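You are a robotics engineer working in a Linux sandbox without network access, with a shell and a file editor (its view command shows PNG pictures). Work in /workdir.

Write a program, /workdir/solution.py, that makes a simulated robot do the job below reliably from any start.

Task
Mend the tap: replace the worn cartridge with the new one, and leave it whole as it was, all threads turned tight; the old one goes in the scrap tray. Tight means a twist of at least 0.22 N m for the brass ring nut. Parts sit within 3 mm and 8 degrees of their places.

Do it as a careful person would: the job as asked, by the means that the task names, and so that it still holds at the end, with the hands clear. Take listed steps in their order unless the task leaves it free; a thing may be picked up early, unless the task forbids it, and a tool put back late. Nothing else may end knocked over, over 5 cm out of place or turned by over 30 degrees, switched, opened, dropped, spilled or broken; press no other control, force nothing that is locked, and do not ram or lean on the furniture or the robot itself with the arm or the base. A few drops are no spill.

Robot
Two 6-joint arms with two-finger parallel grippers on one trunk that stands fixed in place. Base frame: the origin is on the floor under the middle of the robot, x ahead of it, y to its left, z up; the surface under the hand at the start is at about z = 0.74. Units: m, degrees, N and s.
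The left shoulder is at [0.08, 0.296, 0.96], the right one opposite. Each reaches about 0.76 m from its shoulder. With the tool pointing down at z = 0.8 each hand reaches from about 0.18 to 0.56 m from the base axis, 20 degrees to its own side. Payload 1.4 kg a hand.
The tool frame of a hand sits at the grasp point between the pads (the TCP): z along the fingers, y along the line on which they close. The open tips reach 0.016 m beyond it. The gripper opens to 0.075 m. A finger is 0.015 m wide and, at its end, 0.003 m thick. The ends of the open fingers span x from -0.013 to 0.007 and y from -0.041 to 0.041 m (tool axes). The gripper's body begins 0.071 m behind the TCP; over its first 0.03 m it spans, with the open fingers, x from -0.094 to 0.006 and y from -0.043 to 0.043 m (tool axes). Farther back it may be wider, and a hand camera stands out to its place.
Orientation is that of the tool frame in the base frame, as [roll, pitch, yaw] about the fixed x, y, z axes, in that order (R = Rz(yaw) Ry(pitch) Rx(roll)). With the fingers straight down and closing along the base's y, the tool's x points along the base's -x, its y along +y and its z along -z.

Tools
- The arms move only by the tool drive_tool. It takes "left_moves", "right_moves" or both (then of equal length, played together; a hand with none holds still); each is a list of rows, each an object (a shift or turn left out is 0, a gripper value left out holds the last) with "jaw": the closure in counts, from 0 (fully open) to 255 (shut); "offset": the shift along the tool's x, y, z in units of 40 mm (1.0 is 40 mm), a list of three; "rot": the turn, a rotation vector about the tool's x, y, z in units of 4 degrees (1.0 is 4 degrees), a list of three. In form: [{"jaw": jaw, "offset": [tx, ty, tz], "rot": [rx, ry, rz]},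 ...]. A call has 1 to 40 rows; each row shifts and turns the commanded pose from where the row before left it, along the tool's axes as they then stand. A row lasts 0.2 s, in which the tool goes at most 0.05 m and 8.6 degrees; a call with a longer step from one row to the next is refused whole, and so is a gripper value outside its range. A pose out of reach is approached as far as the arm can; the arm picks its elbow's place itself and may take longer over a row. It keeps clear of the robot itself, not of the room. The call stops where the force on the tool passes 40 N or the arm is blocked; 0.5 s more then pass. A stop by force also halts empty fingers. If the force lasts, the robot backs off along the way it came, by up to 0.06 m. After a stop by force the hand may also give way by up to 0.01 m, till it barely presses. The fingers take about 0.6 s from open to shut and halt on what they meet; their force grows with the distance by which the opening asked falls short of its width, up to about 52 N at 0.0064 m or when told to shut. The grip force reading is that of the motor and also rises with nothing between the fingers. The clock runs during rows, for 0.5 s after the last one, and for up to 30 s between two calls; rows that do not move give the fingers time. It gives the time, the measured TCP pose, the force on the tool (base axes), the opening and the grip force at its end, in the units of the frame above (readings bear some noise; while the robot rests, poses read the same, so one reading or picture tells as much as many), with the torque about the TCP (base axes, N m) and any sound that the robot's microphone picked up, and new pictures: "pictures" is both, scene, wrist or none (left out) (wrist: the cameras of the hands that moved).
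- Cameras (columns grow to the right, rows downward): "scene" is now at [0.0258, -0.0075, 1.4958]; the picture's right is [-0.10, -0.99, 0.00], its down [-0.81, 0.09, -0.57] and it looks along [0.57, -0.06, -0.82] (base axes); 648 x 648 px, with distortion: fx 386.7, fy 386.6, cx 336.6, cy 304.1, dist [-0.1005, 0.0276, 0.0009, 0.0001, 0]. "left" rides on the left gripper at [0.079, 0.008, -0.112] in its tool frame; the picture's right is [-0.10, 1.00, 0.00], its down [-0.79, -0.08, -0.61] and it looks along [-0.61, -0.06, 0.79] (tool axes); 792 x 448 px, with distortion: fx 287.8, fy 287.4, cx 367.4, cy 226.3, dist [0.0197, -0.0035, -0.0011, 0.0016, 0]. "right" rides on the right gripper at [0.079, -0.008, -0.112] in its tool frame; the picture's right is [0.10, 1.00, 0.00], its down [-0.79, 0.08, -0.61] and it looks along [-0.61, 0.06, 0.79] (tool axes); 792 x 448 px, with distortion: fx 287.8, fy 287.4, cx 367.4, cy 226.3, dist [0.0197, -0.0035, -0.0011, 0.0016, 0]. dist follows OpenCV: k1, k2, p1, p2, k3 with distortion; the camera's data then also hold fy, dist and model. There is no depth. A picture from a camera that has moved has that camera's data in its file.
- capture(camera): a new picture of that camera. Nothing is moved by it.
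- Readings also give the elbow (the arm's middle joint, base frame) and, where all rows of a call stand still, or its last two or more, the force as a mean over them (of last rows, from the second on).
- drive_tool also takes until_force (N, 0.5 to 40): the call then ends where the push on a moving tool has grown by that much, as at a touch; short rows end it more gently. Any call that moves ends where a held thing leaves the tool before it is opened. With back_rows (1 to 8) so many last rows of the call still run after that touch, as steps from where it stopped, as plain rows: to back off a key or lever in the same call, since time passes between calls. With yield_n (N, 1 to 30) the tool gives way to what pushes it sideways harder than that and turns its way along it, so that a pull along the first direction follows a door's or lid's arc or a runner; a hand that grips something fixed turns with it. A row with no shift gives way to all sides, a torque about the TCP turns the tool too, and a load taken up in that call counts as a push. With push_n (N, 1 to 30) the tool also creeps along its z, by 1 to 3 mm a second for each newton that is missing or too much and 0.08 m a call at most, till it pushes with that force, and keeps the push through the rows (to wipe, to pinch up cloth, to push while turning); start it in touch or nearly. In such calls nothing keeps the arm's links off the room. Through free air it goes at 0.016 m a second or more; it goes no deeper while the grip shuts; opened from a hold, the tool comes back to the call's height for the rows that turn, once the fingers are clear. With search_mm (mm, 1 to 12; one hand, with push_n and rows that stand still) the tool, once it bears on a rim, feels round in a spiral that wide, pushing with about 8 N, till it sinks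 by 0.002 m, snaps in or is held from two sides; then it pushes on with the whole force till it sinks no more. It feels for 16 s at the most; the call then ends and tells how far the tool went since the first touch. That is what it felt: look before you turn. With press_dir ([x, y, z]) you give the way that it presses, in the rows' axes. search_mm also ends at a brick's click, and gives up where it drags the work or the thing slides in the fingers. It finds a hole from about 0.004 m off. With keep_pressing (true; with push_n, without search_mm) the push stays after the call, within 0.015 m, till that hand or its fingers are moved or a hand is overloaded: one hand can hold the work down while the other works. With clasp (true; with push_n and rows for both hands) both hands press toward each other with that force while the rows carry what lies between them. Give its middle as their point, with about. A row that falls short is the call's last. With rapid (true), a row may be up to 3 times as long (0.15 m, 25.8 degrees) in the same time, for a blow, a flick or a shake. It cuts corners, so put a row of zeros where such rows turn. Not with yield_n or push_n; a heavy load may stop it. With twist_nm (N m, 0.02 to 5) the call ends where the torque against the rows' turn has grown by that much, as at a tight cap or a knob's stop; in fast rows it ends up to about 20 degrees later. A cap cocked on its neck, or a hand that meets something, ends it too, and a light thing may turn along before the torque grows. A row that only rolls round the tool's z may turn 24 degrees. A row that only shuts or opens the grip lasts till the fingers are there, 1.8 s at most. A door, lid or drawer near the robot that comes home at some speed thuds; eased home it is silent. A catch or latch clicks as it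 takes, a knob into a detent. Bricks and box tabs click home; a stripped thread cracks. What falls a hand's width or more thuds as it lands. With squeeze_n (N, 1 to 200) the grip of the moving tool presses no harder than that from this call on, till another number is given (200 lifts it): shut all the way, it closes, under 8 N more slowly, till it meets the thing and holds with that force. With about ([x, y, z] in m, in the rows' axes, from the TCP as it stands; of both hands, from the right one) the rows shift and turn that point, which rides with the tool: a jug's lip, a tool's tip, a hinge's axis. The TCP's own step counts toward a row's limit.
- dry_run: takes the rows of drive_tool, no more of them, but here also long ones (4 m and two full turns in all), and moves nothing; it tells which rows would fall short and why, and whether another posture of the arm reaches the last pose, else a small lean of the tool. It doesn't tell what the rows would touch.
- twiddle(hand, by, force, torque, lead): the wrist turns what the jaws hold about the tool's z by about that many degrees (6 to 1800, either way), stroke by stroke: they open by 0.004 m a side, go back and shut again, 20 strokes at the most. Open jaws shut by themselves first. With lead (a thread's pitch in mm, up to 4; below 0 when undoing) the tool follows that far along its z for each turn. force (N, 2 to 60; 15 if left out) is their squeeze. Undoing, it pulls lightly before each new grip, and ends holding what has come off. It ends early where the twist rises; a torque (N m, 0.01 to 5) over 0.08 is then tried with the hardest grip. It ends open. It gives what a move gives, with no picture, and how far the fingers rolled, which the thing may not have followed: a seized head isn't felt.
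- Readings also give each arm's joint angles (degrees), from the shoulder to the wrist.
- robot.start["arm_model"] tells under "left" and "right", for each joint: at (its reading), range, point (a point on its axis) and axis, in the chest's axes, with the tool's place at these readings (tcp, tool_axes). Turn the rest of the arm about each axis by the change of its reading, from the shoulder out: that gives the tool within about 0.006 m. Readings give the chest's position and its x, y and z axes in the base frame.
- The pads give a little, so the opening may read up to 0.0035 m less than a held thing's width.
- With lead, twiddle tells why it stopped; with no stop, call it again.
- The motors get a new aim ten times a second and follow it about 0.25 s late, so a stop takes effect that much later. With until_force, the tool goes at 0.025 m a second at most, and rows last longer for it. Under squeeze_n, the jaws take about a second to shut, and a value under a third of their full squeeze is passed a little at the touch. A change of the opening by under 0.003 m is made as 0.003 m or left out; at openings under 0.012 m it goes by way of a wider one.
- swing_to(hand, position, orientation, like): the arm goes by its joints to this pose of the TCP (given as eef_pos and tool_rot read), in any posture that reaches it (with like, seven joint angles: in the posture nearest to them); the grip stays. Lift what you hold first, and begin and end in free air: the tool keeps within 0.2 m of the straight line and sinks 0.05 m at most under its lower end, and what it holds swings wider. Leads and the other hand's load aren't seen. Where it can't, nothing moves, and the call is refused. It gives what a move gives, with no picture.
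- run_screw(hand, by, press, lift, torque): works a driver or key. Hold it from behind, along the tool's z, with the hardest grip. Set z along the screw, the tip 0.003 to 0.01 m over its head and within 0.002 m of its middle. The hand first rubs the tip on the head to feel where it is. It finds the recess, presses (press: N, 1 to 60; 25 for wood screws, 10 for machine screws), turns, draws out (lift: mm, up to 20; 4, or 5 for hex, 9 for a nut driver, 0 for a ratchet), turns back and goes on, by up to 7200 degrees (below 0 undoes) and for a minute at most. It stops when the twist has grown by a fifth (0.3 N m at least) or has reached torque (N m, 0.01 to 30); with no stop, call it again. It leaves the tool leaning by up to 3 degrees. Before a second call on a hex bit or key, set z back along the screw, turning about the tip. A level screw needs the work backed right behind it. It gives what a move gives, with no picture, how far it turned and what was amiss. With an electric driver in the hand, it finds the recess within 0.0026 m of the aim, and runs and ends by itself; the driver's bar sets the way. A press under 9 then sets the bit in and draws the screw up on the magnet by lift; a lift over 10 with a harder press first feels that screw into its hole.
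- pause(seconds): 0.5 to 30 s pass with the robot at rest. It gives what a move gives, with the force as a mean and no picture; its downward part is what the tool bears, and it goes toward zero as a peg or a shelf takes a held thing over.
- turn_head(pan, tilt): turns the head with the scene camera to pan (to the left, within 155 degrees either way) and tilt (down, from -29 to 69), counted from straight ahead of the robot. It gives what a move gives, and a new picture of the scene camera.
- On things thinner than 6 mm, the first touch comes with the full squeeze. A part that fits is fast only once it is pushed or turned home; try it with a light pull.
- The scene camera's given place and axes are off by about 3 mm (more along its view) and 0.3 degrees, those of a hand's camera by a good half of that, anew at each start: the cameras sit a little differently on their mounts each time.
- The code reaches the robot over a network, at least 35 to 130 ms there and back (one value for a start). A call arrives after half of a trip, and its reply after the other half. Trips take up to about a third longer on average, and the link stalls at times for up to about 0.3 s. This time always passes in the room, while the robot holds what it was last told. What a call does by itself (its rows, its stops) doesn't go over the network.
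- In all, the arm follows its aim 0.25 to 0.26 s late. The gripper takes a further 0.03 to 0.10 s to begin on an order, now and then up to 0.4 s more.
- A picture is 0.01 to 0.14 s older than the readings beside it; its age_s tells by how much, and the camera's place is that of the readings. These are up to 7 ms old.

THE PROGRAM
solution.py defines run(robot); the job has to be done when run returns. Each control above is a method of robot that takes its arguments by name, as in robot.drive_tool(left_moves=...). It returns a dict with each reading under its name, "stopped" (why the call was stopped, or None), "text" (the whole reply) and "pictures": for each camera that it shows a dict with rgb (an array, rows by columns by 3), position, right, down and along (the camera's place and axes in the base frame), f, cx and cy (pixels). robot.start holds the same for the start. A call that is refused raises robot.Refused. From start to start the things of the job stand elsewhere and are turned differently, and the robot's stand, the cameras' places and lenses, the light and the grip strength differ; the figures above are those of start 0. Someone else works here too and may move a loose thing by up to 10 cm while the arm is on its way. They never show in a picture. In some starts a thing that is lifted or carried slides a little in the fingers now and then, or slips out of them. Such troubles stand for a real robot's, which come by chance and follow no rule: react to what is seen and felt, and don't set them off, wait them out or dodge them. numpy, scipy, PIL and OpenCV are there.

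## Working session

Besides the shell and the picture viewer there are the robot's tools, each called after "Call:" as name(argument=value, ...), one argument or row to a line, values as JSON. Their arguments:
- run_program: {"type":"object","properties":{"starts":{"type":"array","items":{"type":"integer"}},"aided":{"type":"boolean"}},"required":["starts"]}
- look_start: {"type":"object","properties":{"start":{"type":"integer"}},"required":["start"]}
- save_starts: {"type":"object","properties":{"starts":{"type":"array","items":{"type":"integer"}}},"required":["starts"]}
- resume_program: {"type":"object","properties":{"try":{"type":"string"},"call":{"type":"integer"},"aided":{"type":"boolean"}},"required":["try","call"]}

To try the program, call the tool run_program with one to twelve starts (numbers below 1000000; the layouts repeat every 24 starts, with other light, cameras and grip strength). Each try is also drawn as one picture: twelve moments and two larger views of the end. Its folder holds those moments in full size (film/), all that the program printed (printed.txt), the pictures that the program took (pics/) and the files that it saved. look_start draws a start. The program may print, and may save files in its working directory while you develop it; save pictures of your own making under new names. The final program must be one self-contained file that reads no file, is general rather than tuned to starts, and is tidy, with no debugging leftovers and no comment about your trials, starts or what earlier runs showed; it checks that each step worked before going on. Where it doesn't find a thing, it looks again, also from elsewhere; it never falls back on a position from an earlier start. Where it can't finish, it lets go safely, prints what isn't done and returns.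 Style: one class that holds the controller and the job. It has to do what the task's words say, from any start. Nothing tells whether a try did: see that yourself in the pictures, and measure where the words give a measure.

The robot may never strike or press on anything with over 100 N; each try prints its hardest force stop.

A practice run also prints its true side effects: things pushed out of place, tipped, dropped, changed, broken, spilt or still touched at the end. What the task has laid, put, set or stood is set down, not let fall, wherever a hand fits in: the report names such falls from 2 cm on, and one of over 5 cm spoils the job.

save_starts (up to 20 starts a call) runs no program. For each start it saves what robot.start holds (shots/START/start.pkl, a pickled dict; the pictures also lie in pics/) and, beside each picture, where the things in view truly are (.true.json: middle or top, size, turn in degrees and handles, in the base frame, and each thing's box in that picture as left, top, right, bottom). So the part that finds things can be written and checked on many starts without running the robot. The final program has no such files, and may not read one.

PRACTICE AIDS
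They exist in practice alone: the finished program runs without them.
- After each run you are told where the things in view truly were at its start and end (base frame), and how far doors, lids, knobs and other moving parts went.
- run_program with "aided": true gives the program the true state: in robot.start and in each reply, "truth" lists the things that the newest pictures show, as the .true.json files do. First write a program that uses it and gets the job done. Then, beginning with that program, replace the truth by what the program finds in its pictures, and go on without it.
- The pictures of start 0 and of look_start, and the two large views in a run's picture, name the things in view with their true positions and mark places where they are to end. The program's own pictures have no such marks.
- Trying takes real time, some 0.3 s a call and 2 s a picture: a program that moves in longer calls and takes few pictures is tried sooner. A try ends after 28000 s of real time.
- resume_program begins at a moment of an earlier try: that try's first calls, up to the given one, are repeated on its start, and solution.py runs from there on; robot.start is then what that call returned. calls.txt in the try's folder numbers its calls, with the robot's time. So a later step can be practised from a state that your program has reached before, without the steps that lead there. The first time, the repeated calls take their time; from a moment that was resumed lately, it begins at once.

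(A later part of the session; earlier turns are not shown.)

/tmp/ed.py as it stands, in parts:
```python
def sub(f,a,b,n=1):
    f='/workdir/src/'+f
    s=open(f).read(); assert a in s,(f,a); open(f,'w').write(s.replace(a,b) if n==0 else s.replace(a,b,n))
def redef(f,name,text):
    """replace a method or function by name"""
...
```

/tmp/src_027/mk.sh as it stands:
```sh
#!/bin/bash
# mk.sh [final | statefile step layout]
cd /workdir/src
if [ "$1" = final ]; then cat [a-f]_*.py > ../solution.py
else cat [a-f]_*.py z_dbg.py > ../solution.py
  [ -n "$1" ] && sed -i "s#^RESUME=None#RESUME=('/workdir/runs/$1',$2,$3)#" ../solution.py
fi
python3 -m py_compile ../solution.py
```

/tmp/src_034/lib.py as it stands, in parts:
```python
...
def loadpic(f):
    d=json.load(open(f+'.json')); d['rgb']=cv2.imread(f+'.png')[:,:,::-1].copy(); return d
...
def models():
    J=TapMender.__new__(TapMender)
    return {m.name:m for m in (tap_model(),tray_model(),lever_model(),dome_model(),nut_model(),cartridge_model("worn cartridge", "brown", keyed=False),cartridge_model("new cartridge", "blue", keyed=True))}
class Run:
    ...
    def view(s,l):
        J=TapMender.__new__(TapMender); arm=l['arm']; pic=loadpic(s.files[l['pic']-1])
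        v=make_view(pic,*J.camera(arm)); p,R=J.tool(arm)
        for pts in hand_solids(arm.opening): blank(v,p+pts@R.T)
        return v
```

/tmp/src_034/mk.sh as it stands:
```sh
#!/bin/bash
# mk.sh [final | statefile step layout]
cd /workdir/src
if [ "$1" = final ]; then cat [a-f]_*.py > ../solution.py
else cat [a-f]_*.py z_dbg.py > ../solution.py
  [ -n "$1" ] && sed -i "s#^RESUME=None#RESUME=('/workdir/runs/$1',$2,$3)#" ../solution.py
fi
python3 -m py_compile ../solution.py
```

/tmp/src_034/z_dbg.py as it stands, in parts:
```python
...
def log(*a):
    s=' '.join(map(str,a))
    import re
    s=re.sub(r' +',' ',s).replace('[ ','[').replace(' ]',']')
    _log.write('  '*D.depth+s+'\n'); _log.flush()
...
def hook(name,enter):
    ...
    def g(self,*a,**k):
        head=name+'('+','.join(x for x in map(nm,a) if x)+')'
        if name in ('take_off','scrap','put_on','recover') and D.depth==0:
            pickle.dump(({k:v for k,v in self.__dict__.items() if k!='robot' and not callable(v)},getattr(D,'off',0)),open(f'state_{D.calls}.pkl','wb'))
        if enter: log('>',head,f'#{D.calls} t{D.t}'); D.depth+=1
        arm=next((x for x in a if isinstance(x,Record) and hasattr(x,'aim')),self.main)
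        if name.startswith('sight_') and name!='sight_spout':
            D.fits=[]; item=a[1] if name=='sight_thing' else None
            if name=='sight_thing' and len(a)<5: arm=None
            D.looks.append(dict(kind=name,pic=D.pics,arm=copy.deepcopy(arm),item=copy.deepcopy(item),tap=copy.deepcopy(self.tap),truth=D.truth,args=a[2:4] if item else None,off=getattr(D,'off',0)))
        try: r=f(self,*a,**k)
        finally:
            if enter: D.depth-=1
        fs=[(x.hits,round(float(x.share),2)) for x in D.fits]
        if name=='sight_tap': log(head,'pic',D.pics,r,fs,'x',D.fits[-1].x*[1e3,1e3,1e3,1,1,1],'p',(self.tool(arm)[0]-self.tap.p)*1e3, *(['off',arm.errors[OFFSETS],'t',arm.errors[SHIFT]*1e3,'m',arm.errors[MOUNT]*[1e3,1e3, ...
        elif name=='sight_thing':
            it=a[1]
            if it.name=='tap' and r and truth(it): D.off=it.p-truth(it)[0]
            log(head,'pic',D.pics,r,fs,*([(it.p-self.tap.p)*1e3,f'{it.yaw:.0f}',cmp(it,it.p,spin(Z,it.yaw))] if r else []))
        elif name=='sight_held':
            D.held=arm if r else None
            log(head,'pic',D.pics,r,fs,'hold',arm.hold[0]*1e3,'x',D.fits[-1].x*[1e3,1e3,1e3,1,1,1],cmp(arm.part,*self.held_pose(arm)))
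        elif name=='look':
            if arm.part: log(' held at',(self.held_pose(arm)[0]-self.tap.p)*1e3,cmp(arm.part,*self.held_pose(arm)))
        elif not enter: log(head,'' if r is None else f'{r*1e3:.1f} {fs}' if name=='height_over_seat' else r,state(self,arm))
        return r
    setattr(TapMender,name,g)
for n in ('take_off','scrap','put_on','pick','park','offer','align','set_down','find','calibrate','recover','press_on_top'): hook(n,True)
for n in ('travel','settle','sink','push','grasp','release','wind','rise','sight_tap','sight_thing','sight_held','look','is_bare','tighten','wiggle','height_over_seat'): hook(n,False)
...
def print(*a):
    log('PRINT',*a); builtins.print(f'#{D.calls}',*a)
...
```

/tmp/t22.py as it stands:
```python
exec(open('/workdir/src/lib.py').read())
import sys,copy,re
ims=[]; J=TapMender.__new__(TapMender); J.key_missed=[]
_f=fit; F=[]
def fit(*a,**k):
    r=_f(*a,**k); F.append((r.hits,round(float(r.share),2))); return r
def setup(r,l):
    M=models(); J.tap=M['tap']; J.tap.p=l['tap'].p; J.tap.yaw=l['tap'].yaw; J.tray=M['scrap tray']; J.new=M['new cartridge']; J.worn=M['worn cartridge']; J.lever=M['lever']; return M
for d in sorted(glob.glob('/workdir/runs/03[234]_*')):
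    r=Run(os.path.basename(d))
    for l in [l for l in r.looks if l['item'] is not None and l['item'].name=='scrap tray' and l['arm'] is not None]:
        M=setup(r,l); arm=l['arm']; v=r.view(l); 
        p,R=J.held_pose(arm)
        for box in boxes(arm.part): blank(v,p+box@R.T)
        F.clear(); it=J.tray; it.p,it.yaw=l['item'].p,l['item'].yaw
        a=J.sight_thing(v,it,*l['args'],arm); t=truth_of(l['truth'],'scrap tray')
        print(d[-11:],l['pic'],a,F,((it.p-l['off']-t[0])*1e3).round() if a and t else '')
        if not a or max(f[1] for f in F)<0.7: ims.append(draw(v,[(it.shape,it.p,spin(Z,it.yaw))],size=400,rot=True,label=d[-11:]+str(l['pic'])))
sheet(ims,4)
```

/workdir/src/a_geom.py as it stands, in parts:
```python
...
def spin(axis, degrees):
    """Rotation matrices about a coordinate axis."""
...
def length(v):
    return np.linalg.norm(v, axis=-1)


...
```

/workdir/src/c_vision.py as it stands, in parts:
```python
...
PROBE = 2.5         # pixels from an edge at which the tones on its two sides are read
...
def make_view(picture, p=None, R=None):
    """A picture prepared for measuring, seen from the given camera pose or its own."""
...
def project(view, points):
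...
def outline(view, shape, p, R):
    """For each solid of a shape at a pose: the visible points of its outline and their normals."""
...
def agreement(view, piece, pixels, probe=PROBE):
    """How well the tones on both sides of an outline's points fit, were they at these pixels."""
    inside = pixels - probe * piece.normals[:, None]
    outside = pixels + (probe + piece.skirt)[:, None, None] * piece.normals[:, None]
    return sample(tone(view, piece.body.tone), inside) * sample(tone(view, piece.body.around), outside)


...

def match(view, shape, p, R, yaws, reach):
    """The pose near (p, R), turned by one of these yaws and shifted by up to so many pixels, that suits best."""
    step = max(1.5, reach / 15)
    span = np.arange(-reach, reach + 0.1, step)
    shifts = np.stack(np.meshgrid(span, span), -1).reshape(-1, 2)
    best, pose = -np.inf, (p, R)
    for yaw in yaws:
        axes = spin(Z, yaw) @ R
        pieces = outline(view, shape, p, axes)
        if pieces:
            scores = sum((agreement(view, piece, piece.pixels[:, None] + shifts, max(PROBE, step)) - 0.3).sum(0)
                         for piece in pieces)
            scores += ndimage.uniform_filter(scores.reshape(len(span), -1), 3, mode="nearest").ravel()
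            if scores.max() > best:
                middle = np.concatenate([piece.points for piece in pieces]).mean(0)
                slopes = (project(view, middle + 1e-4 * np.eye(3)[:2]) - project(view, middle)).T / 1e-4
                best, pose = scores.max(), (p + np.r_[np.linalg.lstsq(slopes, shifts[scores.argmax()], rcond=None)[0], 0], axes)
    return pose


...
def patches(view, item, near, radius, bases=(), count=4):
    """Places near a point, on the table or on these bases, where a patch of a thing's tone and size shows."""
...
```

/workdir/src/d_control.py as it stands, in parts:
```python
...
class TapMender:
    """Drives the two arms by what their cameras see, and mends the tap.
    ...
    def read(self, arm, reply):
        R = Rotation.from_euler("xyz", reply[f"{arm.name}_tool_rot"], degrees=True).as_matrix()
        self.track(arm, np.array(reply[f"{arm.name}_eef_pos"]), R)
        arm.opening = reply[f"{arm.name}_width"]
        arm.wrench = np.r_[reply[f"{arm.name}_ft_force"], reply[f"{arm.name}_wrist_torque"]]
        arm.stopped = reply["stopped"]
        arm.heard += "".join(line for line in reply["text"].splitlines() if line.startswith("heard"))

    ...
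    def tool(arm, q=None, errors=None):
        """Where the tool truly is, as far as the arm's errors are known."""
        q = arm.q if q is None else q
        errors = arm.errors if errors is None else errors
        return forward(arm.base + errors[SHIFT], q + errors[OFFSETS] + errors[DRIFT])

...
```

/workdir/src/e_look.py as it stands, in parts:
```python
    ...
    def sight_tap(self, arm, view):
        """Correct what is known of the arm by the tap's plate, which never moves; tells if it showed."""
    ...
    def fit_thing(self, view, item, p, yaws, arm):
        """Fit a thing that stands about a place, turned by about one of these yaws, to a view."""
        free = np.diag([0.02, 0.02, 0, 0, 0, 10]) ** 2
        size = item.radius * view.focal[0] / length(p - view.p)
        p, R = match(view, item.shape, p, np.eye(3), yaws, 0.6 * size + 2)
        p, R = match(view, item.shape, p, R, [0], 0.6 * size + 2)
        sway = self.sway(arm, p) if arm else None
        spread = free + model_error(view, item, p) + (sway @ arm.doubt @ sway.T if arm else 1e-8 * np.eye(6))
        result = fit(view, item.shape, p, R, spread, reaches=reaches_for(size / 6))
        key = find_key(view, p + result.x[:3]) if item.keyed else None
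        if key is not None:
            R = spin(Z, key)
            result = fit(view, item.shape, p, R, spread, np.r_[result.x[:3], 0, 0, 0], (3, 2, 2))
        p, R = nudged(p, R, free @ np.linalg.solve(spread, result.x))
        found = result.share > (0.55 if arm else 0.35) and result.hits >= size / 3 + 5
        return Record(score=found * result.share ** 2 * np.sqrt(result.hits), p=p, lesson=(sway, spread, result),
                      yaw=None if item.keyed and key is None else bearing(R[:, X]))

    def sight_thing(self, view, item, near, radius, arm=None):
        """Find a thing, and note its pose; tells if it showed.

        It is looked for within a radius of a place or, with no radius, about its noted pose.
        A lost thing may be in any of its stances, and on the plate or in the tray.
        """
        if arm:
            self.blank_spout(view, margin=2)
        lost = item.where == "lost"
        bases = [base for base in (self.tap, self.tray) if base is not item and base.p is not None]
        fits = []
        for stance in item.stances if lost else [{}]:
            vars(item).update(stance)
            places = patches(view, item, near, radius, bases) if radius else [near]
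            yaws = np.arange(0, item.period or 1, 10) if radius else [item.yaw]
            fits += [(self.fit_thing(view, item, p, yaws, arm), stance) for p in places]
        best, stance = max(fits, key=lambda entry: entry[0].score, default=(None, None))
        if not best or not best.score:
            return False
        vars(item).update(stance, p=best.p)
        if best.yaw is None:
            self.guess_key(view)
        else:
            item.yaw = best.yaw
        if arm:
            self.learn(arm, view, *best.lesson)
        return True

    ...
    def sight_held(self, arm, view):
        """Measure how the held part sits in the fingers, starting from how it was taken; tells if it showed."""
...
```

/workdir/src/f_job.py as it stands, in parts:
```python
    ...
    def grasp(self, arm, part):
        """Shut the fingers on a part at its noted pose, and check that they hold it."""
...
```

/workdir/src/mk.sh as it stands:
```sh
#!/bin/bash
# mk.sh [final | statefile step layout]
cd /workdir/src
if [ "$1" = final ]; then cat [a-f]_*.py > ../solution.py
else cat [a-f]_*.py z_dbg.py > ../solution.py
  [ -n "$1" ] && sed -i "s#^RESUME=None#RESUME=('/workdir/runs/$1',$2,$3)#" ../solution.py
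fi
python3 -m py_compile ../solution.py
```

View /tmp/m.png

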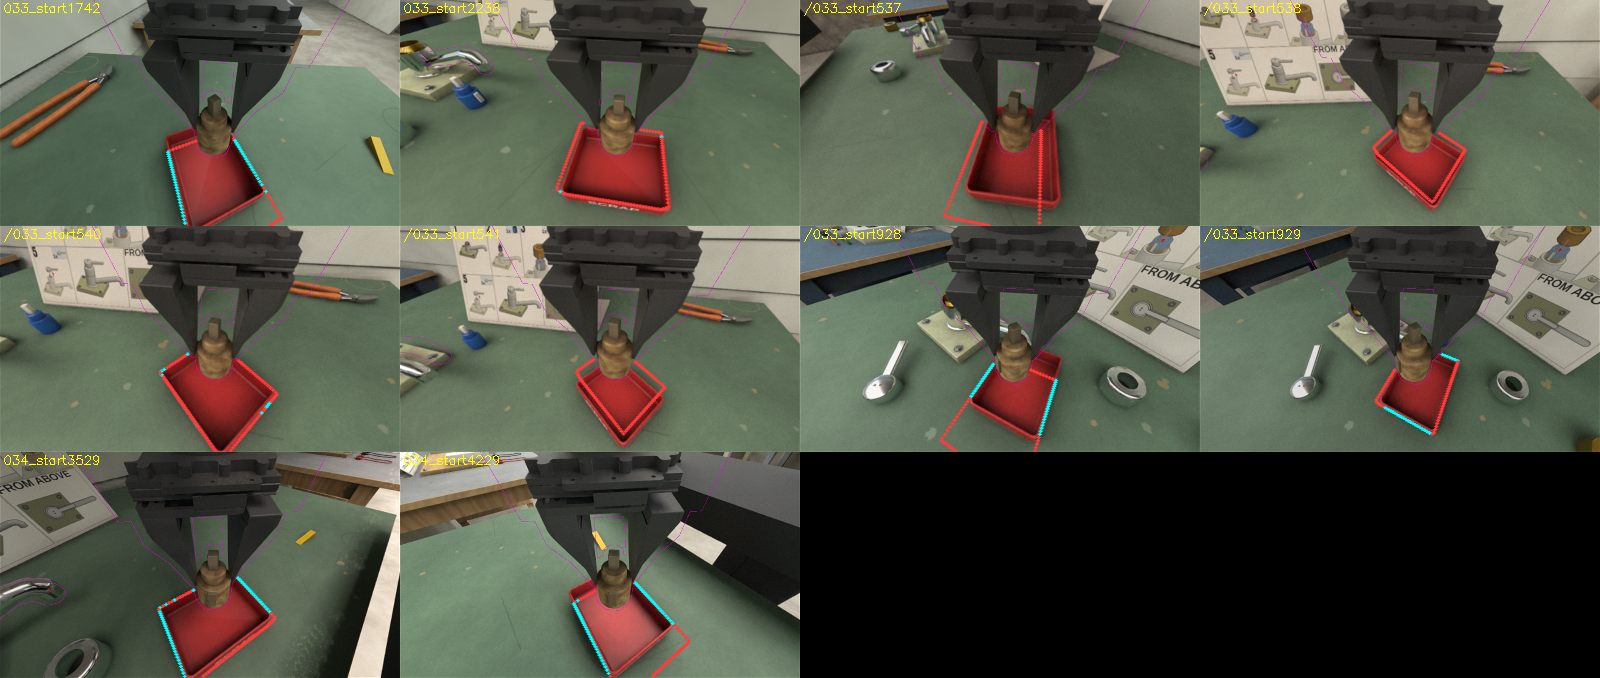

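```bash
cd /workdir/src; python3 - <<'E'
exec(open('/tmp/ed.py').read())
sub('e_look.py','''        p, R = match(view, item.shape, p, R, [0], 0.6 * size + 2)
''','')
redef('c_vision.py','match','''
def match(view, shape, p, R, yaws, reach):
    """The pose near (p, R), turned by one of these yaws and shifted by up to so many pixels, that suits best."""
    step = max(1.5, reach / 15)
    span = np.arange(-reach, reach + 0.1, step)
    slopes = (project(view, p + 1e-4 * np.eye(3)[:2]) - project(view, p)) / 1e-4
    shifts = np.stack(np.meshgrid(span, span), -1).reshape(-1, 2) @ np.linalg.pinv(slopes) @ np.eye(3)[:2]
    best, pose = -np.inf, (p, R)
    for yaw in yaws:
        axes = spin(Z, yaw) @ R
        pieces = outline(view, shape, p, axes)
        if pieces:
            scores = sum((agreement(view, piece, project(view, piece.points[:, None] + shifts), max(PROBE, step))
                          - 0.3).sum(0) for piece in pieces)
            scores += ndimage.uniform_filter(scores.reshape(len(span), -1), 3, mode="nearest").ravel()
            if scores.max() > best:
                best, pose = scores.max(), (p + shifts[scores.argmax()], axes)
    return pose
''')
E
time python3 /tmp/t22.py
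```

```text
032_start15 36 True [(70, 0.91)] [-4. -5.  0.]
033_start17 42 True [(77, 0.89)] [-13.  10.   0.]
/033_start2 35 True [(87, 0.84)] [-9.  2.  0.]
033_start22 38 True [(72, 0.71)] [ 4. -4.  0.]
033_start22 39 True [(64, 0.74)] [ 3. -3.  0.]
/033_start5 37 False [(34, 0.34)] 
/033_start5 38 True [(66, 0.79)] [-13.   5.   0.]
/033_start5 39 True [(63, 0.85)] [-12.   7.   0.]
/033_start5 40 True [(80, 0.9)] [-20.  13.   0.]
/033_start5 41 True [(70, 0.82)] [-29.   7.   0.]
/033_start5 42 True [(73, 0.86)] [-15.   8.   0.]
/033_start7 37 True [(63, 0.88)] [-28. -12.   0.]
/033_start7 38 True [(77, 0.8)] [-30.  -7.   0.]
/033_start9 28 True [(78, 0.87)] [ 0. -1.  0.]
/033_start9 29 True [(67, 0.87)] [-2. -1.  0.]
/033_start9 30 True [(70, 0.86)] [ 6. -6.  0.]
034_start25 38 True [(76, 0.86)] [-10.   8.   0.]
034_start27 37 True [(71, 0.67)] [4. 0. 0.]
034_start30 35 True [(56, 0.86)] [-24.  -7.   0.]
034_start32 36 False [(29, 0.48)] 
034_start34 38 True [(55, 0.87)] [-1.  0.  0.]
034_start35 29 True [(82, 0.87)] [ 2. -1.  0.]
034_start35 30 True [(71, 0.89)] [ 0. -3.  0.]
034_start36 36 True [(81, 0.89)] [16. 10.  0.]
034_start38 42 True [(77, 0.87)] [-2. -3.  0.]
034_start40 35 True [(73, 0.73)] [-3.  4.  0.]
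034_start42 29 True [(83, 0.89)] [-6.  3.  0.]
034_start43 37 True [(54, 0.74)] [ 3. -2.  0.]
real	0m5.255s
user	0m5.366s
sys	0m0.080s
```

```bash
cd /workdir/src; python3 - <<'E'
exec(open('/tmp/ed.py').read())
sub('e_look.py','''            places = patches(view, item, near, radius, bases) if radius else [near]
''','''            places = [near, *patches(view, item, near, radius, bases)] if radius else [near]
''')
E
cat > /tmp/reg.py <<'E'
# replay all logged looks with the present code; report changed verdicts
exec(open('/workdir/src/lib.py').read())
import sys,copy,re,itertools
J=TapMender.__new__(TapMender); J.key_missed=[]
_f=fit; F=[]
def fit(*a,**k):
    r=_f(*a,**k); F.append((r.hits,round(float(r.share),2))); return r
def fresh(M,it):
    n=M[it.name]; n.p,n.yaw,n.where=it.p,it.yaw,it.where
    if getattr(it,'lying',0): vars(n).update(n.stances[1])
    return n
tot=0; T=0
for d in sorted(glob.glob('/workdir/runs/'+sys.argv[1])):
    r=Run(os.path.basename(d)); L=[s.strip() for s in open(d+'/log.txt') if re.match(r' *sight_(tap|thing|held)\(',s)]
    assert len(L)==len(r.looks),(len(L),len(r.looks))
    for k,grp in itertools.groupby(zip(r.looks,L),key=lambda e:e[0]['pic']):
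        v=None
        for l,s in grp:
            M=models(); J.tap=fresh(M,l['tap']); J.tray=M['scrap tray']; J.new=M['new cartridge']; J.worn=M['worn cartridge']; arm=l['arm']
            if v is None: v=r.view(l) if arm else make_view(loadpic(r.files[k-1]))
            if arm and arm.part: arm.part=fresh(M,arm.part)
            F.clear(); t0=time.time(); ex=''
            if l['kind']=='sight_thing':
                it=fresh(M,l['item']); ok=J.sight_thing(v,it,*l['args'],arm); m=re.search(r'\] \[([-\d. ]+)\] ',s)
                if ok and m and it.name!='tap':
                    e=(it.p-J.tap.p)*1e3-np.array(m[1].split(),float)
                    if length(e)>3: ex=f'moved {e}'
            elif l['kind']=='sight_tap':
                ok=J.sight_tap(arm,v); m=re.search(r' p \[([-\d. ]+)\]',s); e=(J.tool(arm)[0]-J.tap.p)*1e3-np.array(m[1].split(),float)
                if length(e)>1.5: ex=f'moved {e}'
            else: ok=J.sight_held(arm,v)
            tot+=1; T+=time.time()-t0
            if bool(ok)!=(' True ' in s) or ex: print(d[-11:],s[:75],'->',ok,F,ex)
print(tot,T/tot)
E
time python3 /tmp/reg.py '034_start[34]*'
```

```text
034_start32 sight_thing(scrap tray,0.13,right) pic 36 True [(61, 0.79)] [113.4 -490. 0. -> True [(58, 0.76), (29, 0.48)] moved [-2.59 -3.03  0.  ]
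034_start32 sight_tap(left) pic 45 True [(35, 0.58)] x [1.3 1. -0.2 0.3 -0.1 -0.] p [1. -> False [(34, 0.57)] 
034_start34 sight_tap(left) pic 27 True [(77, 0.58)] x [0.1 0.3 -0.2 0.1 0.1 0.1] p [0. -> True [(82, 0.64)] moved [ 1.66  0.61 -0.18]
034_start34 sight_tap(right) pic 33 True [(70, 0.64), (68, 0.61)] x [-0.8 -2.5 2.3 -0.6 -> True [(68, 0.62), (69, 0.63)] moved [ 3.67  0.79 -3.4 ]
034_start35 sight_thing(scrap tray,0.13,left) pic 29 False [(37, 0.5)] -> True [(81, 0.86), (82, 0.87)] 
034_start36 sight_tap(right) pic 30 False [(71, 0.7), (52, 0.48)] x [-4.4 -7.2 -0.8 4.8 -> True [(69, 0.68), (70, 0.69)] moved [ 0.48 -1.46  0.65]
034_start36 sight_tap(right) pic 31 True [(73, 0.65), (72, 0.64)] x [-0.1 0.2 -0.2 0.1  -> True [(78, 0.72), (80, 0.73)] moved [ -5.75 -10.9    6.47]
034_start40 sight_thing(new cartridge,0.13,left) pic 37 True [(48, 0.67), (51, 0.7)] [- -> True [(51, 0.63), (51, 0.63)] moved [-7.29  2.03  0.  ]
034_start40 sight_held(left) pic 40 False [(47, 0.45)] hold [33.6 0. 26.5] x [-2.2 0.7  -> True [(50, 0.48)] 
034_start40 sight_held(left) pic 41 False [(44, 0.42)] hold [33.6 0. 26.5] x [-1.4 1.4  -> True [(48, 0.45)] 
034_start40 sight_held(left) pic 44 False [(41, 0.39)] hold [33.6 0. 26.5] x [-1.6 1.8  -> True [(46, 0.45)] 
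034_start40 sight_held(left) pic 46 False [(40, 0.4)] hold [33.6 0. 26.5] x [-1. 1.9 1. -> True [(50, 0.49)] 
034_start42 sight_thing(scrap tray,0.13,left) pic 29 True [(51, 0.61)] [-115.2 -418.7 0 -> True [(83, 0.89), (83, 0.89)] moved [ -3.12 -18.86   0.  ]
034_start43 sight_thing(new cartridge,0,left) pic 41 False [(23, 0.5)] -> True [(26, 0.55)] 
940 0.049313942929531666
real	1m7.285s
user	1m5.092s
sys	0m0.842s
```

```bash
cd /workdir/src; ls ../runs/034_start24/*.pkl; sed -i "s/'recover','press_on_top')/'recover','press_on_top','retrieve','stand_up')/" z_dbg.py; python3 - <<'E'
s=open('/workdir/src/z_dbg.py').read()
s=s.replace("f'{it.yaw:.0f}',","f'{it.yaw:.0f}'+' LYING'*it.lying,")
s=s.replace("if name=='sight_thing' and len(a)<5: arm=None","if name=='sight_thing' and (len(a)<5 or a[4] is None): arm=None")
open('/workdir/src/z_dbg.py','w').write(s)
E
./mk.sh 034_start24/state_169.pkl 4 0,1; grep RESUME= ../solution.py
```

```text
../runs/034_start24/looks.pkl
../runs/034_start24/state_129.pkl
../runs/034_start24/state_148.pkl
../runs/034_start24/state_169.pkl
../runs/034_start24/state_179.pkl
../runs/034_start24/state_193.pkl
../runs/034_start24/state_195.pkl
../runs/034_start24/state_197.pkl
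../runs/034_start24/state_199.pkl
../runs/034_start24/state_201.pkl
../runs/034_start24/state_36.pkl
../runs/034_start24/state_68.pkl
../runs/034_start24/state_9.pkl
RESUME=('/workdir/runs/034_start24/state_169.pkl',4,0,1)
```

Call:
resume_program(
  try="034_start24",
  call=169,
  aided=true,
)

```text
start 24: the program ran to its end; ended at 737 s after 372 calls; force stops 0; side effects: none; picture: runs/035_start24/film.png
truly, at the start (base frame, m): new cartridge middle [0.59, 0.044, 0.773], turned 65.0 degrees; chrome dome middle [0.49, 0.2, 0.832], turned -90.0 degrees; tap lever middle [0.49, 0.168, 0.871], turned -90.0 degrees; scrap tray top [0.5, -0.272, 0.744], turned -105.0 degrees; scrap tray middle [0.5, -0.272, 0.755], turned -105.0 degrees; 60 mm tile wedge middle [0.305, -0.41, 0.746], turned -99.0 degrees
truly, at the end (base frame, m): new cartridge middle [0.488, 0.2, 0.838], turned -90.0 degrees; brass ring nut middle [0.49, 0.2, 0.83], turned -46.0 degrees; chrome dome middle [0.49, 0.2, 0.832], turned -68.0 degrees; tap lever middle [0.49, 0.168, 0.871], turned -90.0 degrees; worn cartridge middle [0.499, -0.274, 0.777], turned -104.0 degrees; scrap tray top [0.5, -0.272, 0.744], turned -105.0 degrees; 60 mm tile wedge middle [0.305, -0.41, 0.746], turned -99.0 degrees
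#541 The tap is mended.
```

```bash
cd /workdir; src/lg 035_start24 . 75 "settle"
```

```text
> recover() #169 t0
  rise(left,0.168) #170 t258.6 l p[-445. 357.3 253.7] h96 tl6.7,-0.5 w58.3 F[0.6 -0.7 0.1] Tz-0.03
  rise(right,0.168) #172 t261.2 r p[-233.9 -227.9 167.] h60 tl4.5,-0.1 w58.0 F[-0.7 -0.4 -2.3] Tz0.02
  > retrieve(worn cartridge) #172 t261.2
    > find(right,worn cartridge) #172 t261.2
      sight_thing(worn cartridge,0.13,right) pic 1 True [(0, 0.0), (10, 0.37), (1, 0.03), (29, 0.94)] [-185.5 -202.3 0.] 1 LYING ERR [-8.5 -1.3 9.] yaw 0.5 tilt 0.0/90
    > stand_up(worn cartridge) #173 t261.2
      travel(right) #174 t267.2 r p[-447.9 -765.1 261.9] h-95 tl8.6,0.4 w58.0 F[0.4 -1.8 0.4] Tz0.02
      > pick(left,worn cartridge) #174 t267.2
        travel(left,0.058) #175 t273.6 l p[-188. -201. 88.7] h-0 tl19.8,0.9 w58.3 F[0.6 0.3 1.3] Tz-0.04
        > find(left,worn cartridge) #175 t273.6
          sight_thing(worn cartridge,0.13,left) pic 2 True [(44, 0.88), (44, 0.88)] [-186.1 -205.9 0.] -1 LYING ERR [-9.1 -4.9 9.] yaw -0.6 tilt 0.0/90
        sight_thing(worn cartridge,0,left) pic 3 True [(50, 0.94)] [-186.1 -205.2 0.] -1 LYING ERR [-9.1 -4.2 9.] yaw -0.8 tilt 0.0/90
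        sight_thing(worn cartridge,0,left) pic 4 True [(59, 0.95)] [-186.3 -205.4 0.] -1 LYING ERR [-9.3 -4.4 9.] yaw -0.7 tilt 0.0/90
        grasp(left,worn cartridge) #188 t283.9 l p[-182.7 -206.4 24.1] h-0 tl5.2,-0.1 w33.8 F[-1.8 1.3 -0.5] Tz0.03
        rise(left,0.097) #189 t285.5 l p[-182.4 -204.7 93.8] h0 tl5.3,-0.0 w33.8 F[-1.9 0.8 -3.1] Tz-0.02
        sight_held(left) pic 5 True [(38, 0.93)] hold [5.5 0.7 23.4] x [0.3 0.7 0.3 -0. 0.4 0.2] ERR [-8.7 -3.1 9.4] yaw -0.3 tilt 0.4/90
      > park(left,left,180) #190 t285.5
        travel(left) #191 t290.4 l p[-126.5 6. 99.3] h-130 tl6.0,0.2 w33.8 F[-0.1 -0.4 1.5] Tz0.07
        sight_held(left) pic 6 True [(38, 0.93)] hold [5.3 0.6 23.7] x [0.2 -0.7 -0. 0.4 -0.3 0.3] ERR [5.6 6.7 5.9] yaw -0.1 tilt 0.6/90
        is_bare(left) True #192 t290.4 l p[-127.1 6.8 99.1] h-130 tl6.1,0.3 w33.8 F[-0.1 -0.4 1.5] Tz0.07
        > set_down(left,-130) #192 t290.4
          sink(left) False #200 t297.5 l p[-127.2 8.2 19.9] h-130 tl5.6,-0.2 w33.8 F[0.1 0.5 10.3] Tz-0.01
          release(left,table) #202 t299.3 l p[-127.1 8.7 20.8] h-130 tl5.4,-0.3 w57.7 F[-0.1 0.4 0.4] Tz-0.02
          rise(left,0.097) #203 t300.9 l p[-125.1 7.9 98.4] h-130 tl5.2,-0.0 w57.7 F[-0.7 0.2 -2.5] Tz-0.04
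      travel(left) #204 t308.5 l p[-444.4 356.2 255.4] h96 tl7.6,-0.0 w57.7 F[1.5 0.4 -2.2] Tz-0.04
      > pick(right,worn cartridge) #204 t308.5
        travel(right,0.058) #205 t317.1 r p[-129.2 10.4 95.5] h50 tl44.3,-0.1 w58.0 F[-2.7 -4.8 0.5] Tz0.03
        > find(right,worn cartridge) #205 t317.1
          sight_tap(right) pic 7 True [(84, 0.56)] x [-2. 0.2 2.7 0.2 -0.3 0.] p [-127.9 10. 93.9]
          sight_thing(worn cartridge,0.13,right) pic 7 True [(48, 0.86), (35, 0.71), (48, 0.86)] [-124.5 12.8 0.] -131 LYING ERR [5.9 8. 9.] yaw -0.6 tilt 0.0/90
        sight_thing(worn cartridge,0,right) pic 8 True [(44, 0.85)] [-123. 14.1 0.] -131 LYING ERR [7.4 9.4 9.] yaw -0.6 tilt 0.0/90
        sight_thing(worn cartridge,0,right) pic 9 True [(35, 0.74)] [-123.8 14.4 0.] -131 LYING ERR [6.6 9.6 9.] yaw -0.8 tilt 0.0/90
        grasp(right,worn cartridge) #215 t325.1 r p[-123.3 15.2 23.3] h51 tl45.2,-0.1 w33.8 F[1.2 2.7 0.9] Tz-0.04
        rise(right,0.097) #216 t326.8 r p[-124.8 12.7 92.] h51 tl44.3,-0.3 w33.8 F[0.7 -1.6 -1.5] Tz-0.01
        sight_held(right) pic 10 True [(20, 0.65)] hold [15.2 -1.4 18.2] x [3.1 1.5 -0.3 0.7 1. -1.2] ERR [6.6 11.3 9.6] yaw -3.0 tilt 1.4/89
      > park(right,left) #217 t326.8
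        travel(right) #218 t330.5 r p[-222.8 -226.5 98.4] h0 tl-24.3,2.4 w33.8 F[0.8 0.5 0.] Tz0.05
        sight_held(right) pic 11 True [(26, 0.87)] hold [-1. -3.5 22.5] x [-3. -1.2 5.4 0.8 -0. 1.7] ERR [-3.6 -0.6 11.3] yaw 0.0 tilt 1.4/22
        is_bare(right) True #219 t330.5 r p[-222.5 -226.3 98.3] h0 tl-24.4,2.4 w33.8 F[0.8 0.5 0.] Tz0.05
        > set_down(right,178) #219 t330.5
          sink(right) False #225 t336.2 r p[-222.7 -228. 27.3] h-2 tl-25.2,0.7 w33.8 F[4.3 0.3 7.4] Tz0.04
          release(right,table) #227 t337.9 r p[-219.5 -225.1 25.3] h-1 tl-24.3,1.8 w57.8 F[0.5 0.1 2.1] Tz-0.01
          rise(right,0.115) #228 t339.8 r p[-220.8 -226.2 112.3] h-1 tl-24.0,2.1 w57.8 F[1.1 0.1 -2.9] Tz0.02
> scrap(worn cartridge) #228 t339.8
  > pick(right,worn cartridge) #228 t339.8
    travel(right,0.058) #229 t343.4 r p[-229.3 -229.1 115.7] h60 tl5.2,-0.1 w57.8 F[-0.2 -0.3 1.8] Tz-0.03
    > find(right,worn cartridge) #229 t343.4
      sight_thing(worn cartridge,0.13,right) pic 12 True [(2, 0.06), (31, 0.89)] [-206.7 -233.2 0.] 3 ERR [0.5 0.2 0.] yaw 0.0 tilt 0.0/0
    travel(right,0.058) #231 t345.3 r p[-207.5 -234. 113.3] h50 tl4.2,0.1 w57.8 F[-3.5 -2.3 -0.2] Tz0.00
    > find(right,worn cartridge) #231 t345.3
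      sight_thing(worn cartridge,0.13,right) pic 13 True [(29, 0.85), (31, 0.91)] [-207. -234. 0.] 0 ERR [0.2 -0.6 0.] yaw 0.0 tilt 0.0/0
    sight_thing(worn cartridge,0,right) pic 14 True [(38, 0.95)] [-206.8 -233.8 0.] 1 ERR [0.4 -0.4 0.] yaw 0.0 tilt 0.0/0
    sight_thing(worn cartridge,0,right) pic 15 True [(47, 0.87)] [-207.3 -233.8 0.] 4 ERR [-0.1 -0.4 0.] yaw 0.0 tilt 0.0/0
    grasp(right,worn cartridge) #242 t353.2 r p[-206.2 -231. 42.2] h50 tl5.6,0.5 w33.9 F[0.7 1.5 -0.4] Tz0.00
    rise(right,0.115) #243 t354.8 r p[-208. -233.2 114.3] h50 tl5.3,0.5 w33.9 F[-0.2 0.3 -2.7] Tz-0.01
    sight_held(right) pic 16 True [(35, 0.81)] hold [5.3 -2.7 42.4] x [3.1 -0.4 -0.5 0.1 0.1 -0.9] ERR [0.7 0.6 -0.2] yaw 0.0 tilt 0.4/0
  travel(right) #245 t357.7 r p[9.4 -465.9 118.6] h-0 tl5.1,0.3 w33.9 F[-8.2 0.2 -1.4] Tz0.00
  > find(right,scrap tray) #245 t357.7
    sight_held(right) pic 17 True [(34, 0.81)] hold [5.5 -2.7 42.1] x [1.4 -2.7 -0.2 0.2 -0.1 -1.] ERR [-2.6 -1.2 -1.1] yaw 0.0 tilt 0.4/1
    sight_thing(scrap tray,0.13,right) pic 17 True [(81, 0.8), (79, 0.78)] [10.1 -473.8 0.] 75 ERR [0.1 -1.8 0.] yaw -179.8 tilt 0.0/0
  > set_down(right,-46.8) #246 t357.7
    sink(right) False #254 t365.1 r p[12.3 -471.3 45.6] h0 tl5.6,0.2 w33.9 F[3.1 -0.4 6.] Tz0.04
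    release(right,table) #256 t366.9 r p[12.4 -470.9 46.6] h-0 tl5.7,0.3 w57.9 F[-1.4 -0.9 -0.5] Tz0.00
    rise(right,0.115) #257 t368.3 r p[11.8 -470.8 116.5] h-0 tl5.8,0.4 w57.9 F[1.7 0.6 -1.5] Tz-0.02
  > find(right,scrap tray) #257 t368.3
    sight_thing(scrap tray,0.13,right) pic 18 True [(85, 0.73), (84, 0.72)] [12.1 -472.7 0.] 75 ERR [2.1 -0.7 0.] yaw -179.6 tilt 0.0/0
  > find(right,worn cartridge) #258 t368.3
    sight_thing(worn cartridge,0.13,right) pic 19 True [(31, 0.86), (35, 0.95)] [12.4 -474.6 4.] -0 ERR [2.4 -0.4 0.] yaw 0.0 tilt 0.0/0
> put_on(new cartridge) #259 t368.3
  travel(right) #260 t373.8 r p[-439.3 -759.5 255.7] h-95 tl7.5,0.5 w57.9 F[1.4 1.6 -0.9] Tz0.07
  > pick(left,new cartridge) #260 t373.8
    travel(left,0.058) #261 t381.0 l p[102.2 -157. 115.1] h-80 tl39.9,0.6 w57.7 F[-9.7 3.1 -1.1] Tz0.03
    > find(left,new cartridge) #261 t381.0
      sight_tap(left) pic 20 False [(0, 0.0)] x [0. 0. 0. 0. 0. 0.] p [101.5 -156.9 115.4]
```

```bash
cd /workdir; cat > /tmp/slide.py <<'E'
import re,glob,sys,numpy as np
for f in sorted(glob.glob('/workdir/runs/'+sys.argv[1]+'/log.txt')):
    last=None; out=[]
    for i,s in enumerate(open(f)):
        s=s.strip()
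        if s.startswith('grasp('): last=None; name=s[6:s.index(')')]
        m=re.match(r'sight_held.* pic (\d+) (\w+) \[\((\d+), ([\d.]+)\).*hold \[(.*?)\] x \[(.*?)\](?: ERR \[(.*?)\] yaw (\S+) tilt (\S+)/(\S+))?',s)
        if m:
            h=np.array(m[5].split(),float); x=np.array(m[6].split(),float)
            if m[2]=='False' or (last is not None and np.abs(h-last).max()>3.5) or np.abs(x[:3]).max()>6 or (m[10] and float(m[10])>3):
                out.append(f'  {name} pic{m[1]} {m[2]} {m[4]} h{h} x{x[:3]} ERR[{m[7]}] tilt {m[9]}/{m[10]}')
            last=h
        m=re.match(r'sink\(\w+\) False.*p\[(.*?)\].*F\[(.*?)\]',s)
        if m and float(m[2].split()[2])>13 and abs(float(m[1].split()[0]))+abs(float(m[1].split()[1]))>30: out.append(f'  {name} hard {s[:90]}')
    if out: print(f.split('/')[-2]); print('\n'.join(out[:6]))
E
python3 /tmp/slide.py '03[2-5]_*'
```

```text
032_start15
  left,dome pic16 True 0.86 h[ 6.4 -1.  24.3] x[-3.4 -0.4 -5.8] ERR[-10.2 -2.7 -0.1] tilt 2.3/4
  left,worn cartridge pic29 False 0.33 h[ 5.2  0.  41.2] x[ 0.  -0.6 -0.3] ERR[0.8 0.4 -0.3] tilt 0.1/0
  left,new cartridge pic40 False 0.74 h[-2.5  0.5 42. ] x[ 0.3  1.2 -1.8] ERR[0.8 1.2 -1.3] tilt 0.1/0
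  left,new cartridge pic41 False 0.62 h[-2.8  0.4 42.6] x[ 0.1 -1.4 -2.4] ERR[-3.5 -0.8 -5.] tilt 0.6/1
033_start17
  left,worn cartridge pic30 False 0.38 h[ 5.6 -0.  41.1] x[ 0.5 -0.5 -1.1] ERR[-0.3 0.6 0.2] tilt 0.0/0
033_start2
  left,worn cartridge pic27 False 0.42 h[ 7.8 -0.  40.6] x[-2.2  0.6 -0.6] ERR[0.4 0.8 0.4] tilt 0.1/0
  left,dome pic87 False 0.37 h[ 5.1  0.7 19.8] x[0.2 0.8 0.3] ERR[-0.5 0.2 -1.6] tilt 0.3/0
  left,dome pic88 False 0.39 h[ 5.1  0.7 19.8] x[ 0.6  0.9 -0. ] ERR[-1. 0.5 -0.4] tilt 0.1/1
033_start22
  left,worn cartridge pic30 False 0.38 h[ 4.4 -0.  39.9] x[ 0.9  0.3 -1.8] ERR[0. 0.6 0.2] tilt 0.0/0
  right,worn cartridge pic39 True 0.73 h[ 4.5 -4.  40.3] x[ 2.8 -3.6 -0.2] ERR[-3.1 -1.7 -0.1] tilt 4.8/4
  left,new cartridge pic45 False 0.58 h[27.8  0.8 31. ] x[1.3 1.3 3.2] ERR[1.8 0.8 0.8] tilt 0.4/0
  left,new cartridge pic46 False 0.62 h[27.6  0.6 31.8] x[ 2.1 -0.9  2.8] ERR[-1.2 0.9 -0.1] tilt 1.5/2
  left,new cartridge pic52 True 0.73 h[ 3.5  1.4 48.2] x[ 0.7  1.3 -6.5] ERR[1.8 1.2 -2.3] tilt 0.2/2
  left,new cartridge pic53 True 0.73 h[ 3.4  1.3 48.3] x[ 0.8  1.3 -6.7] ERR[2.2 1.3 -2.7] tilt 0.3/2
033_start5
  left,lever pic9 True 0.79 h[ 4.4 -0.2 19.1] x[-1.1 -0.6  0.1] ERR[-1.2 -0.6 -0.9] tilt 0.4/1
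  left,worn cartridge pic29 False 0.33 h[ 5.1 -0.  40.5] x[-0.7  0.2 -0.9] ERR[0.2 0.3 -0.] tilt 0.0/0
  right,worn cartridge pic42 True 0.81 h[ 2.  -1.4 38.5] x[1.7 0.5 1.1] ERR[-10.9 11. 6.] tilt 4.5/4
  left,new cartridge pic46 False 0.59 h[27.3 -1.4 31.6] x[-0.8 -1.8 -0.9] ERR[4. -2.8 0.6] tilt 2.1/2
  left,new cartridge pic47 False 0.64 h[26.7 -1.  33.4] x[ 1.5  2.8 -1.9] ERR[-0.9 4.9 -5.2] tilt 1.0/1
033_start7
  left,worn cartridge pic29 False 0.38 h[ 5.5  0.  40.1] x[-0.1 -0.  -0.6] ERR[0.3 -0.5 -0.3] tilt 0.1/0
  left,new cartridge pic42 False 0.75 h[ 2.4  0.  41.9] x[ 1.2  0.  -0.4] ERR[2.3 -1.4 1.] tilt 1.0/0
  left,new cartridge pic43 False 0.5 h[ 2.3 -0.1 42.1] x[-0.8  1.  -0.6] ERR[2.8 0.1 -2.2] tilt 1.1/2
033_start9
  right,worn cartridge pic26 False 0.35 h[ 5.1 -0.  40. ] x[ 1.2 -0.5 -2.7] ERR[-0.1 1.6 0.1] tilt 0.0/0
  right,worn cartridge pic29 True 0.76 h[ 4.3 -0.6 42.8] x[ 0.7 -0.7 -2.8] ERR[-3. -0.5 -1.3] tilt 5.6/5
  right,worn cartridge pic30 True 0.71 h[ 4.3 -0.6 42.6] x[ 0.9  0.4 -2.6] ERR[-0.9 -4. -1.] tilt 4.8/4
  right,new cartridge pic34 False 0.54 h[ 2.7 -1.6 42.5] x[-2.5 -0.4 -2.4] ERR[0.1 -3.4 -1.2] tilt 0.4/0
  right,new cartridge pic35 False 0.53 h[ 3.4 -1.3 41.5] x[ 1.4 -1.2 -1.5] ERR[-0.5 0.8 -2.3] tilt 0.2/1
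  right,new cartridge pic36 False 0.51 h[ 3.3 -1.4 41.6] x[ 1.5 -1.1 -1.6] ERR[0.6 0.5 -1.8] tilt 0.4/0
034_start24
  left,worn cartridge pic28 False 0.31 h[ 5.2 -0.  40.3] x[ 0.4  0.3 -0.9] ERR[0.2 0.2 -0.3] tilt 0.1/0
034_start25
  left,worn cartridge pic30 False 0.36 h[ 6.1 -0.  41.3] x[-3.8 -0.1  2.3] ERR[-0.1 0.5 0.1] tilt 0.1/0
034_start27
  left,worn cartridge pic28 False 0.36 h[ 5.9  0.  40. ] x[-7.1  3.4  6.1] ERR[-0. -0.3 -0.2] tilt 0.0/0
  left,new cartridge pic42 False 0.61 h[34.5  1.  23.6] x[-0.4  1.2  0.9] ERR[1.2 -3.3 3.7] tilt 0.7/1
  left,new cartridge pic43 False 0.6 h[34.6  1.4 23.1] x[-1.7 -0.8  1.2] ERR[-3.5 -0.7 -0.8] tilt 0.5/1
034_start30
  left,worn cartridge pic27 False 0.39 h[ 5.7 -0.  39.2] x[ 0.4  0.  -0.8] ERR[-0.1 0.3 0.3] tilt 0.0/0
034_start32
  left,worn cartridge pic28 False 0.33 h[ 4.6 -0.  40.3] x[ 0.3 -0.8 -1.1] ERR[0. 1.2 -0.2] tilt 0.1/0
034_start34
  left,worn cartridge pic30 False 0.33 h[ 4.8 -0.  40.3] x[ 0.  -0.3 -1.5] ERR[0. 0.7 0.2] tilt 0.1/0
034_start35
  left,worn cartridge pic27 False 0.34 h[ 5.8 -0.  40.9] x[ 0.4 -0.9 -1. ] ERR[-0.3 0.5 0.2] tilt 0.0/1
  left,worn cartridge pic30 True 0.83 h[ 4.9 -1.  42.2] x[-0.2 -1.4 -1.3] ERR[-1.1 1.5 1.7] tilt 4.6/5
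  left,dome pic68 False 0.45 h[ 4.1 -0.7 19.7] x[-0.8 -0.9 -0.7] ERR[-0. 0.3 -0.2] tilt 0.0/0
034_start36
  left,lever pic8 True 0.68 h[ 5.4  0.8 21. ] x[ 0.7  1.4 -3. ] ERR[1.3 0.4 -1.8] tilt 1.7/1
  left,worn cartridge pic27 False 0.33 h[ 3.8 -0.  37.2] x[-0.9  0.  -0.2] ERR[-0.1 0.3 0.2] tilt 0.1/0
034_start38
  left,lever pic11 True 0.93 h[ 4.4 -0.6 19.5] x[-1.5 -0.9 -0.1] ERR[-0.1 -0.2 -2.] tilt 0.4/1
  left,worn cartridge pic32 False 0.37 h[ 7.  -0.  39.7] x[-0.4 -0.3 -0.8] ERR[0.2 1.2 -0.1] tilt 0.0/0
  left,new cartridge pic47 False 0.54 h[13.1 -0.7 24.7] x[-2.3  1.   3.4] ERR[2.1 -0.1 2.7] tilt 1.5/1
  left,new cartridge pic48 False 0.51 h[11.5 -0.3 28.8] x[0.5 1.  0.6] ERR[-1.7 5.4 -4.6] tilt 0.8/1
034_start40
  left,worn cartridge pic27 False 0.36 h[ 4.9  0.  39.6] x[ 0.3  0.5 -1. ] ERR[-0.2 -0.2 -0.1] tilt 0.1/0
  left,new cartridge pic40 False 0.45 h[33.6  0.  26.5] x[-2.2  0.7  1.6] ERR[0.7 -1.2 1.4] tilt 0.8/1
  left,new cartridge pic41 False 0.42 h[33.6  0.  26.5] x[-1.4  1.4  1.6] ERR[3.8 -1.5 -3.1] tilt 0.7/1
  left,new cartridge pic42 False 0.34 h[33.6  0.  26.5] x[-2.2  2.8  2. ] ERR[3.1 -2. -3.3] tilt 0.1/1
  left,new cartridge pic43 False 0.35 h[33.6  0.  26.5] x[-2.5  2.9  2.1] ERR[3.1 -1.3 -2.3] tilt 0.1/1
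  left,new cartridge pic44 False 0.39 h[33.6  0.  26.5] x[-1.6  1.8  1.6] ERR[4.1 -1.1 -3.2] tilt 0.3/0
034_start42
  left,worn cartridge pic27 False 0.37 h[ 6.4  0.  40. ] x[-0.   0.1 -0.8] ERR[-0.1 -0.5 0.] tilt 0.0/0
034_start43
  left,worn cartridge pic29 False 0.33 h[ 3.7  0.  39.1] x[-0.3  0.6 -1.3] ERR[0.3 -0. 0.2] tilt 0.1/0
  left,new cartridge pic42 False 0.61 h[18.2 -0.9 38.9] x[-0.5 -0.8 -1. ] ERR[0.9 -1.8 -1.2] tilt 0.7/0
  left,new cartridge pic43 False 0.5 h[18.  -0.9 39.5] x[ 0.9  0.7 -1.4] ERR[-0.6 2.9 -2.1] tilt 0.5/3
035_start24
  left,worn cartridge pic5 True 0.93 h[ 5.5  0.7 23.4] x[0.3 0.7 0.3] ERR[-8.7 -3.1 9.4] tilt 0.4/90
  left,worn cartridge pic6 True 0.93 h[ 5.3  0.6 23.7] x[ 0.2 -0.7 -0. ] ERR[5.6 6.7 5.9] tilt 0.6/90
  right,worn cartridge pic10 True 0.65 h[15.2 -1.4 18.2] x[ 3.1  1.5 -0.3] ERR[6.6 11.3 9.6] tilt 1.4/89
  right,worn cartridge pic11 True 0.87 h[-1.  -3.5 22.5] x[-3.  -1.2  5.4] ERR[-3.6 -0.6 11.3] tilt 1.4/22
  left,new cartridge pic23 False 0.56 h[24.7  0.6 32.6] x[ 1.  -2.   0.4] ERR[3.7 -1.7 0.] tilt 1.4/1
  left,new cartridge pic24 False 0.62 h[24.8  0.6 32.6] x[0.5 2.1 0.2] ERR[-0.5 -1.5 -2.6] tilt 1.1/0
```

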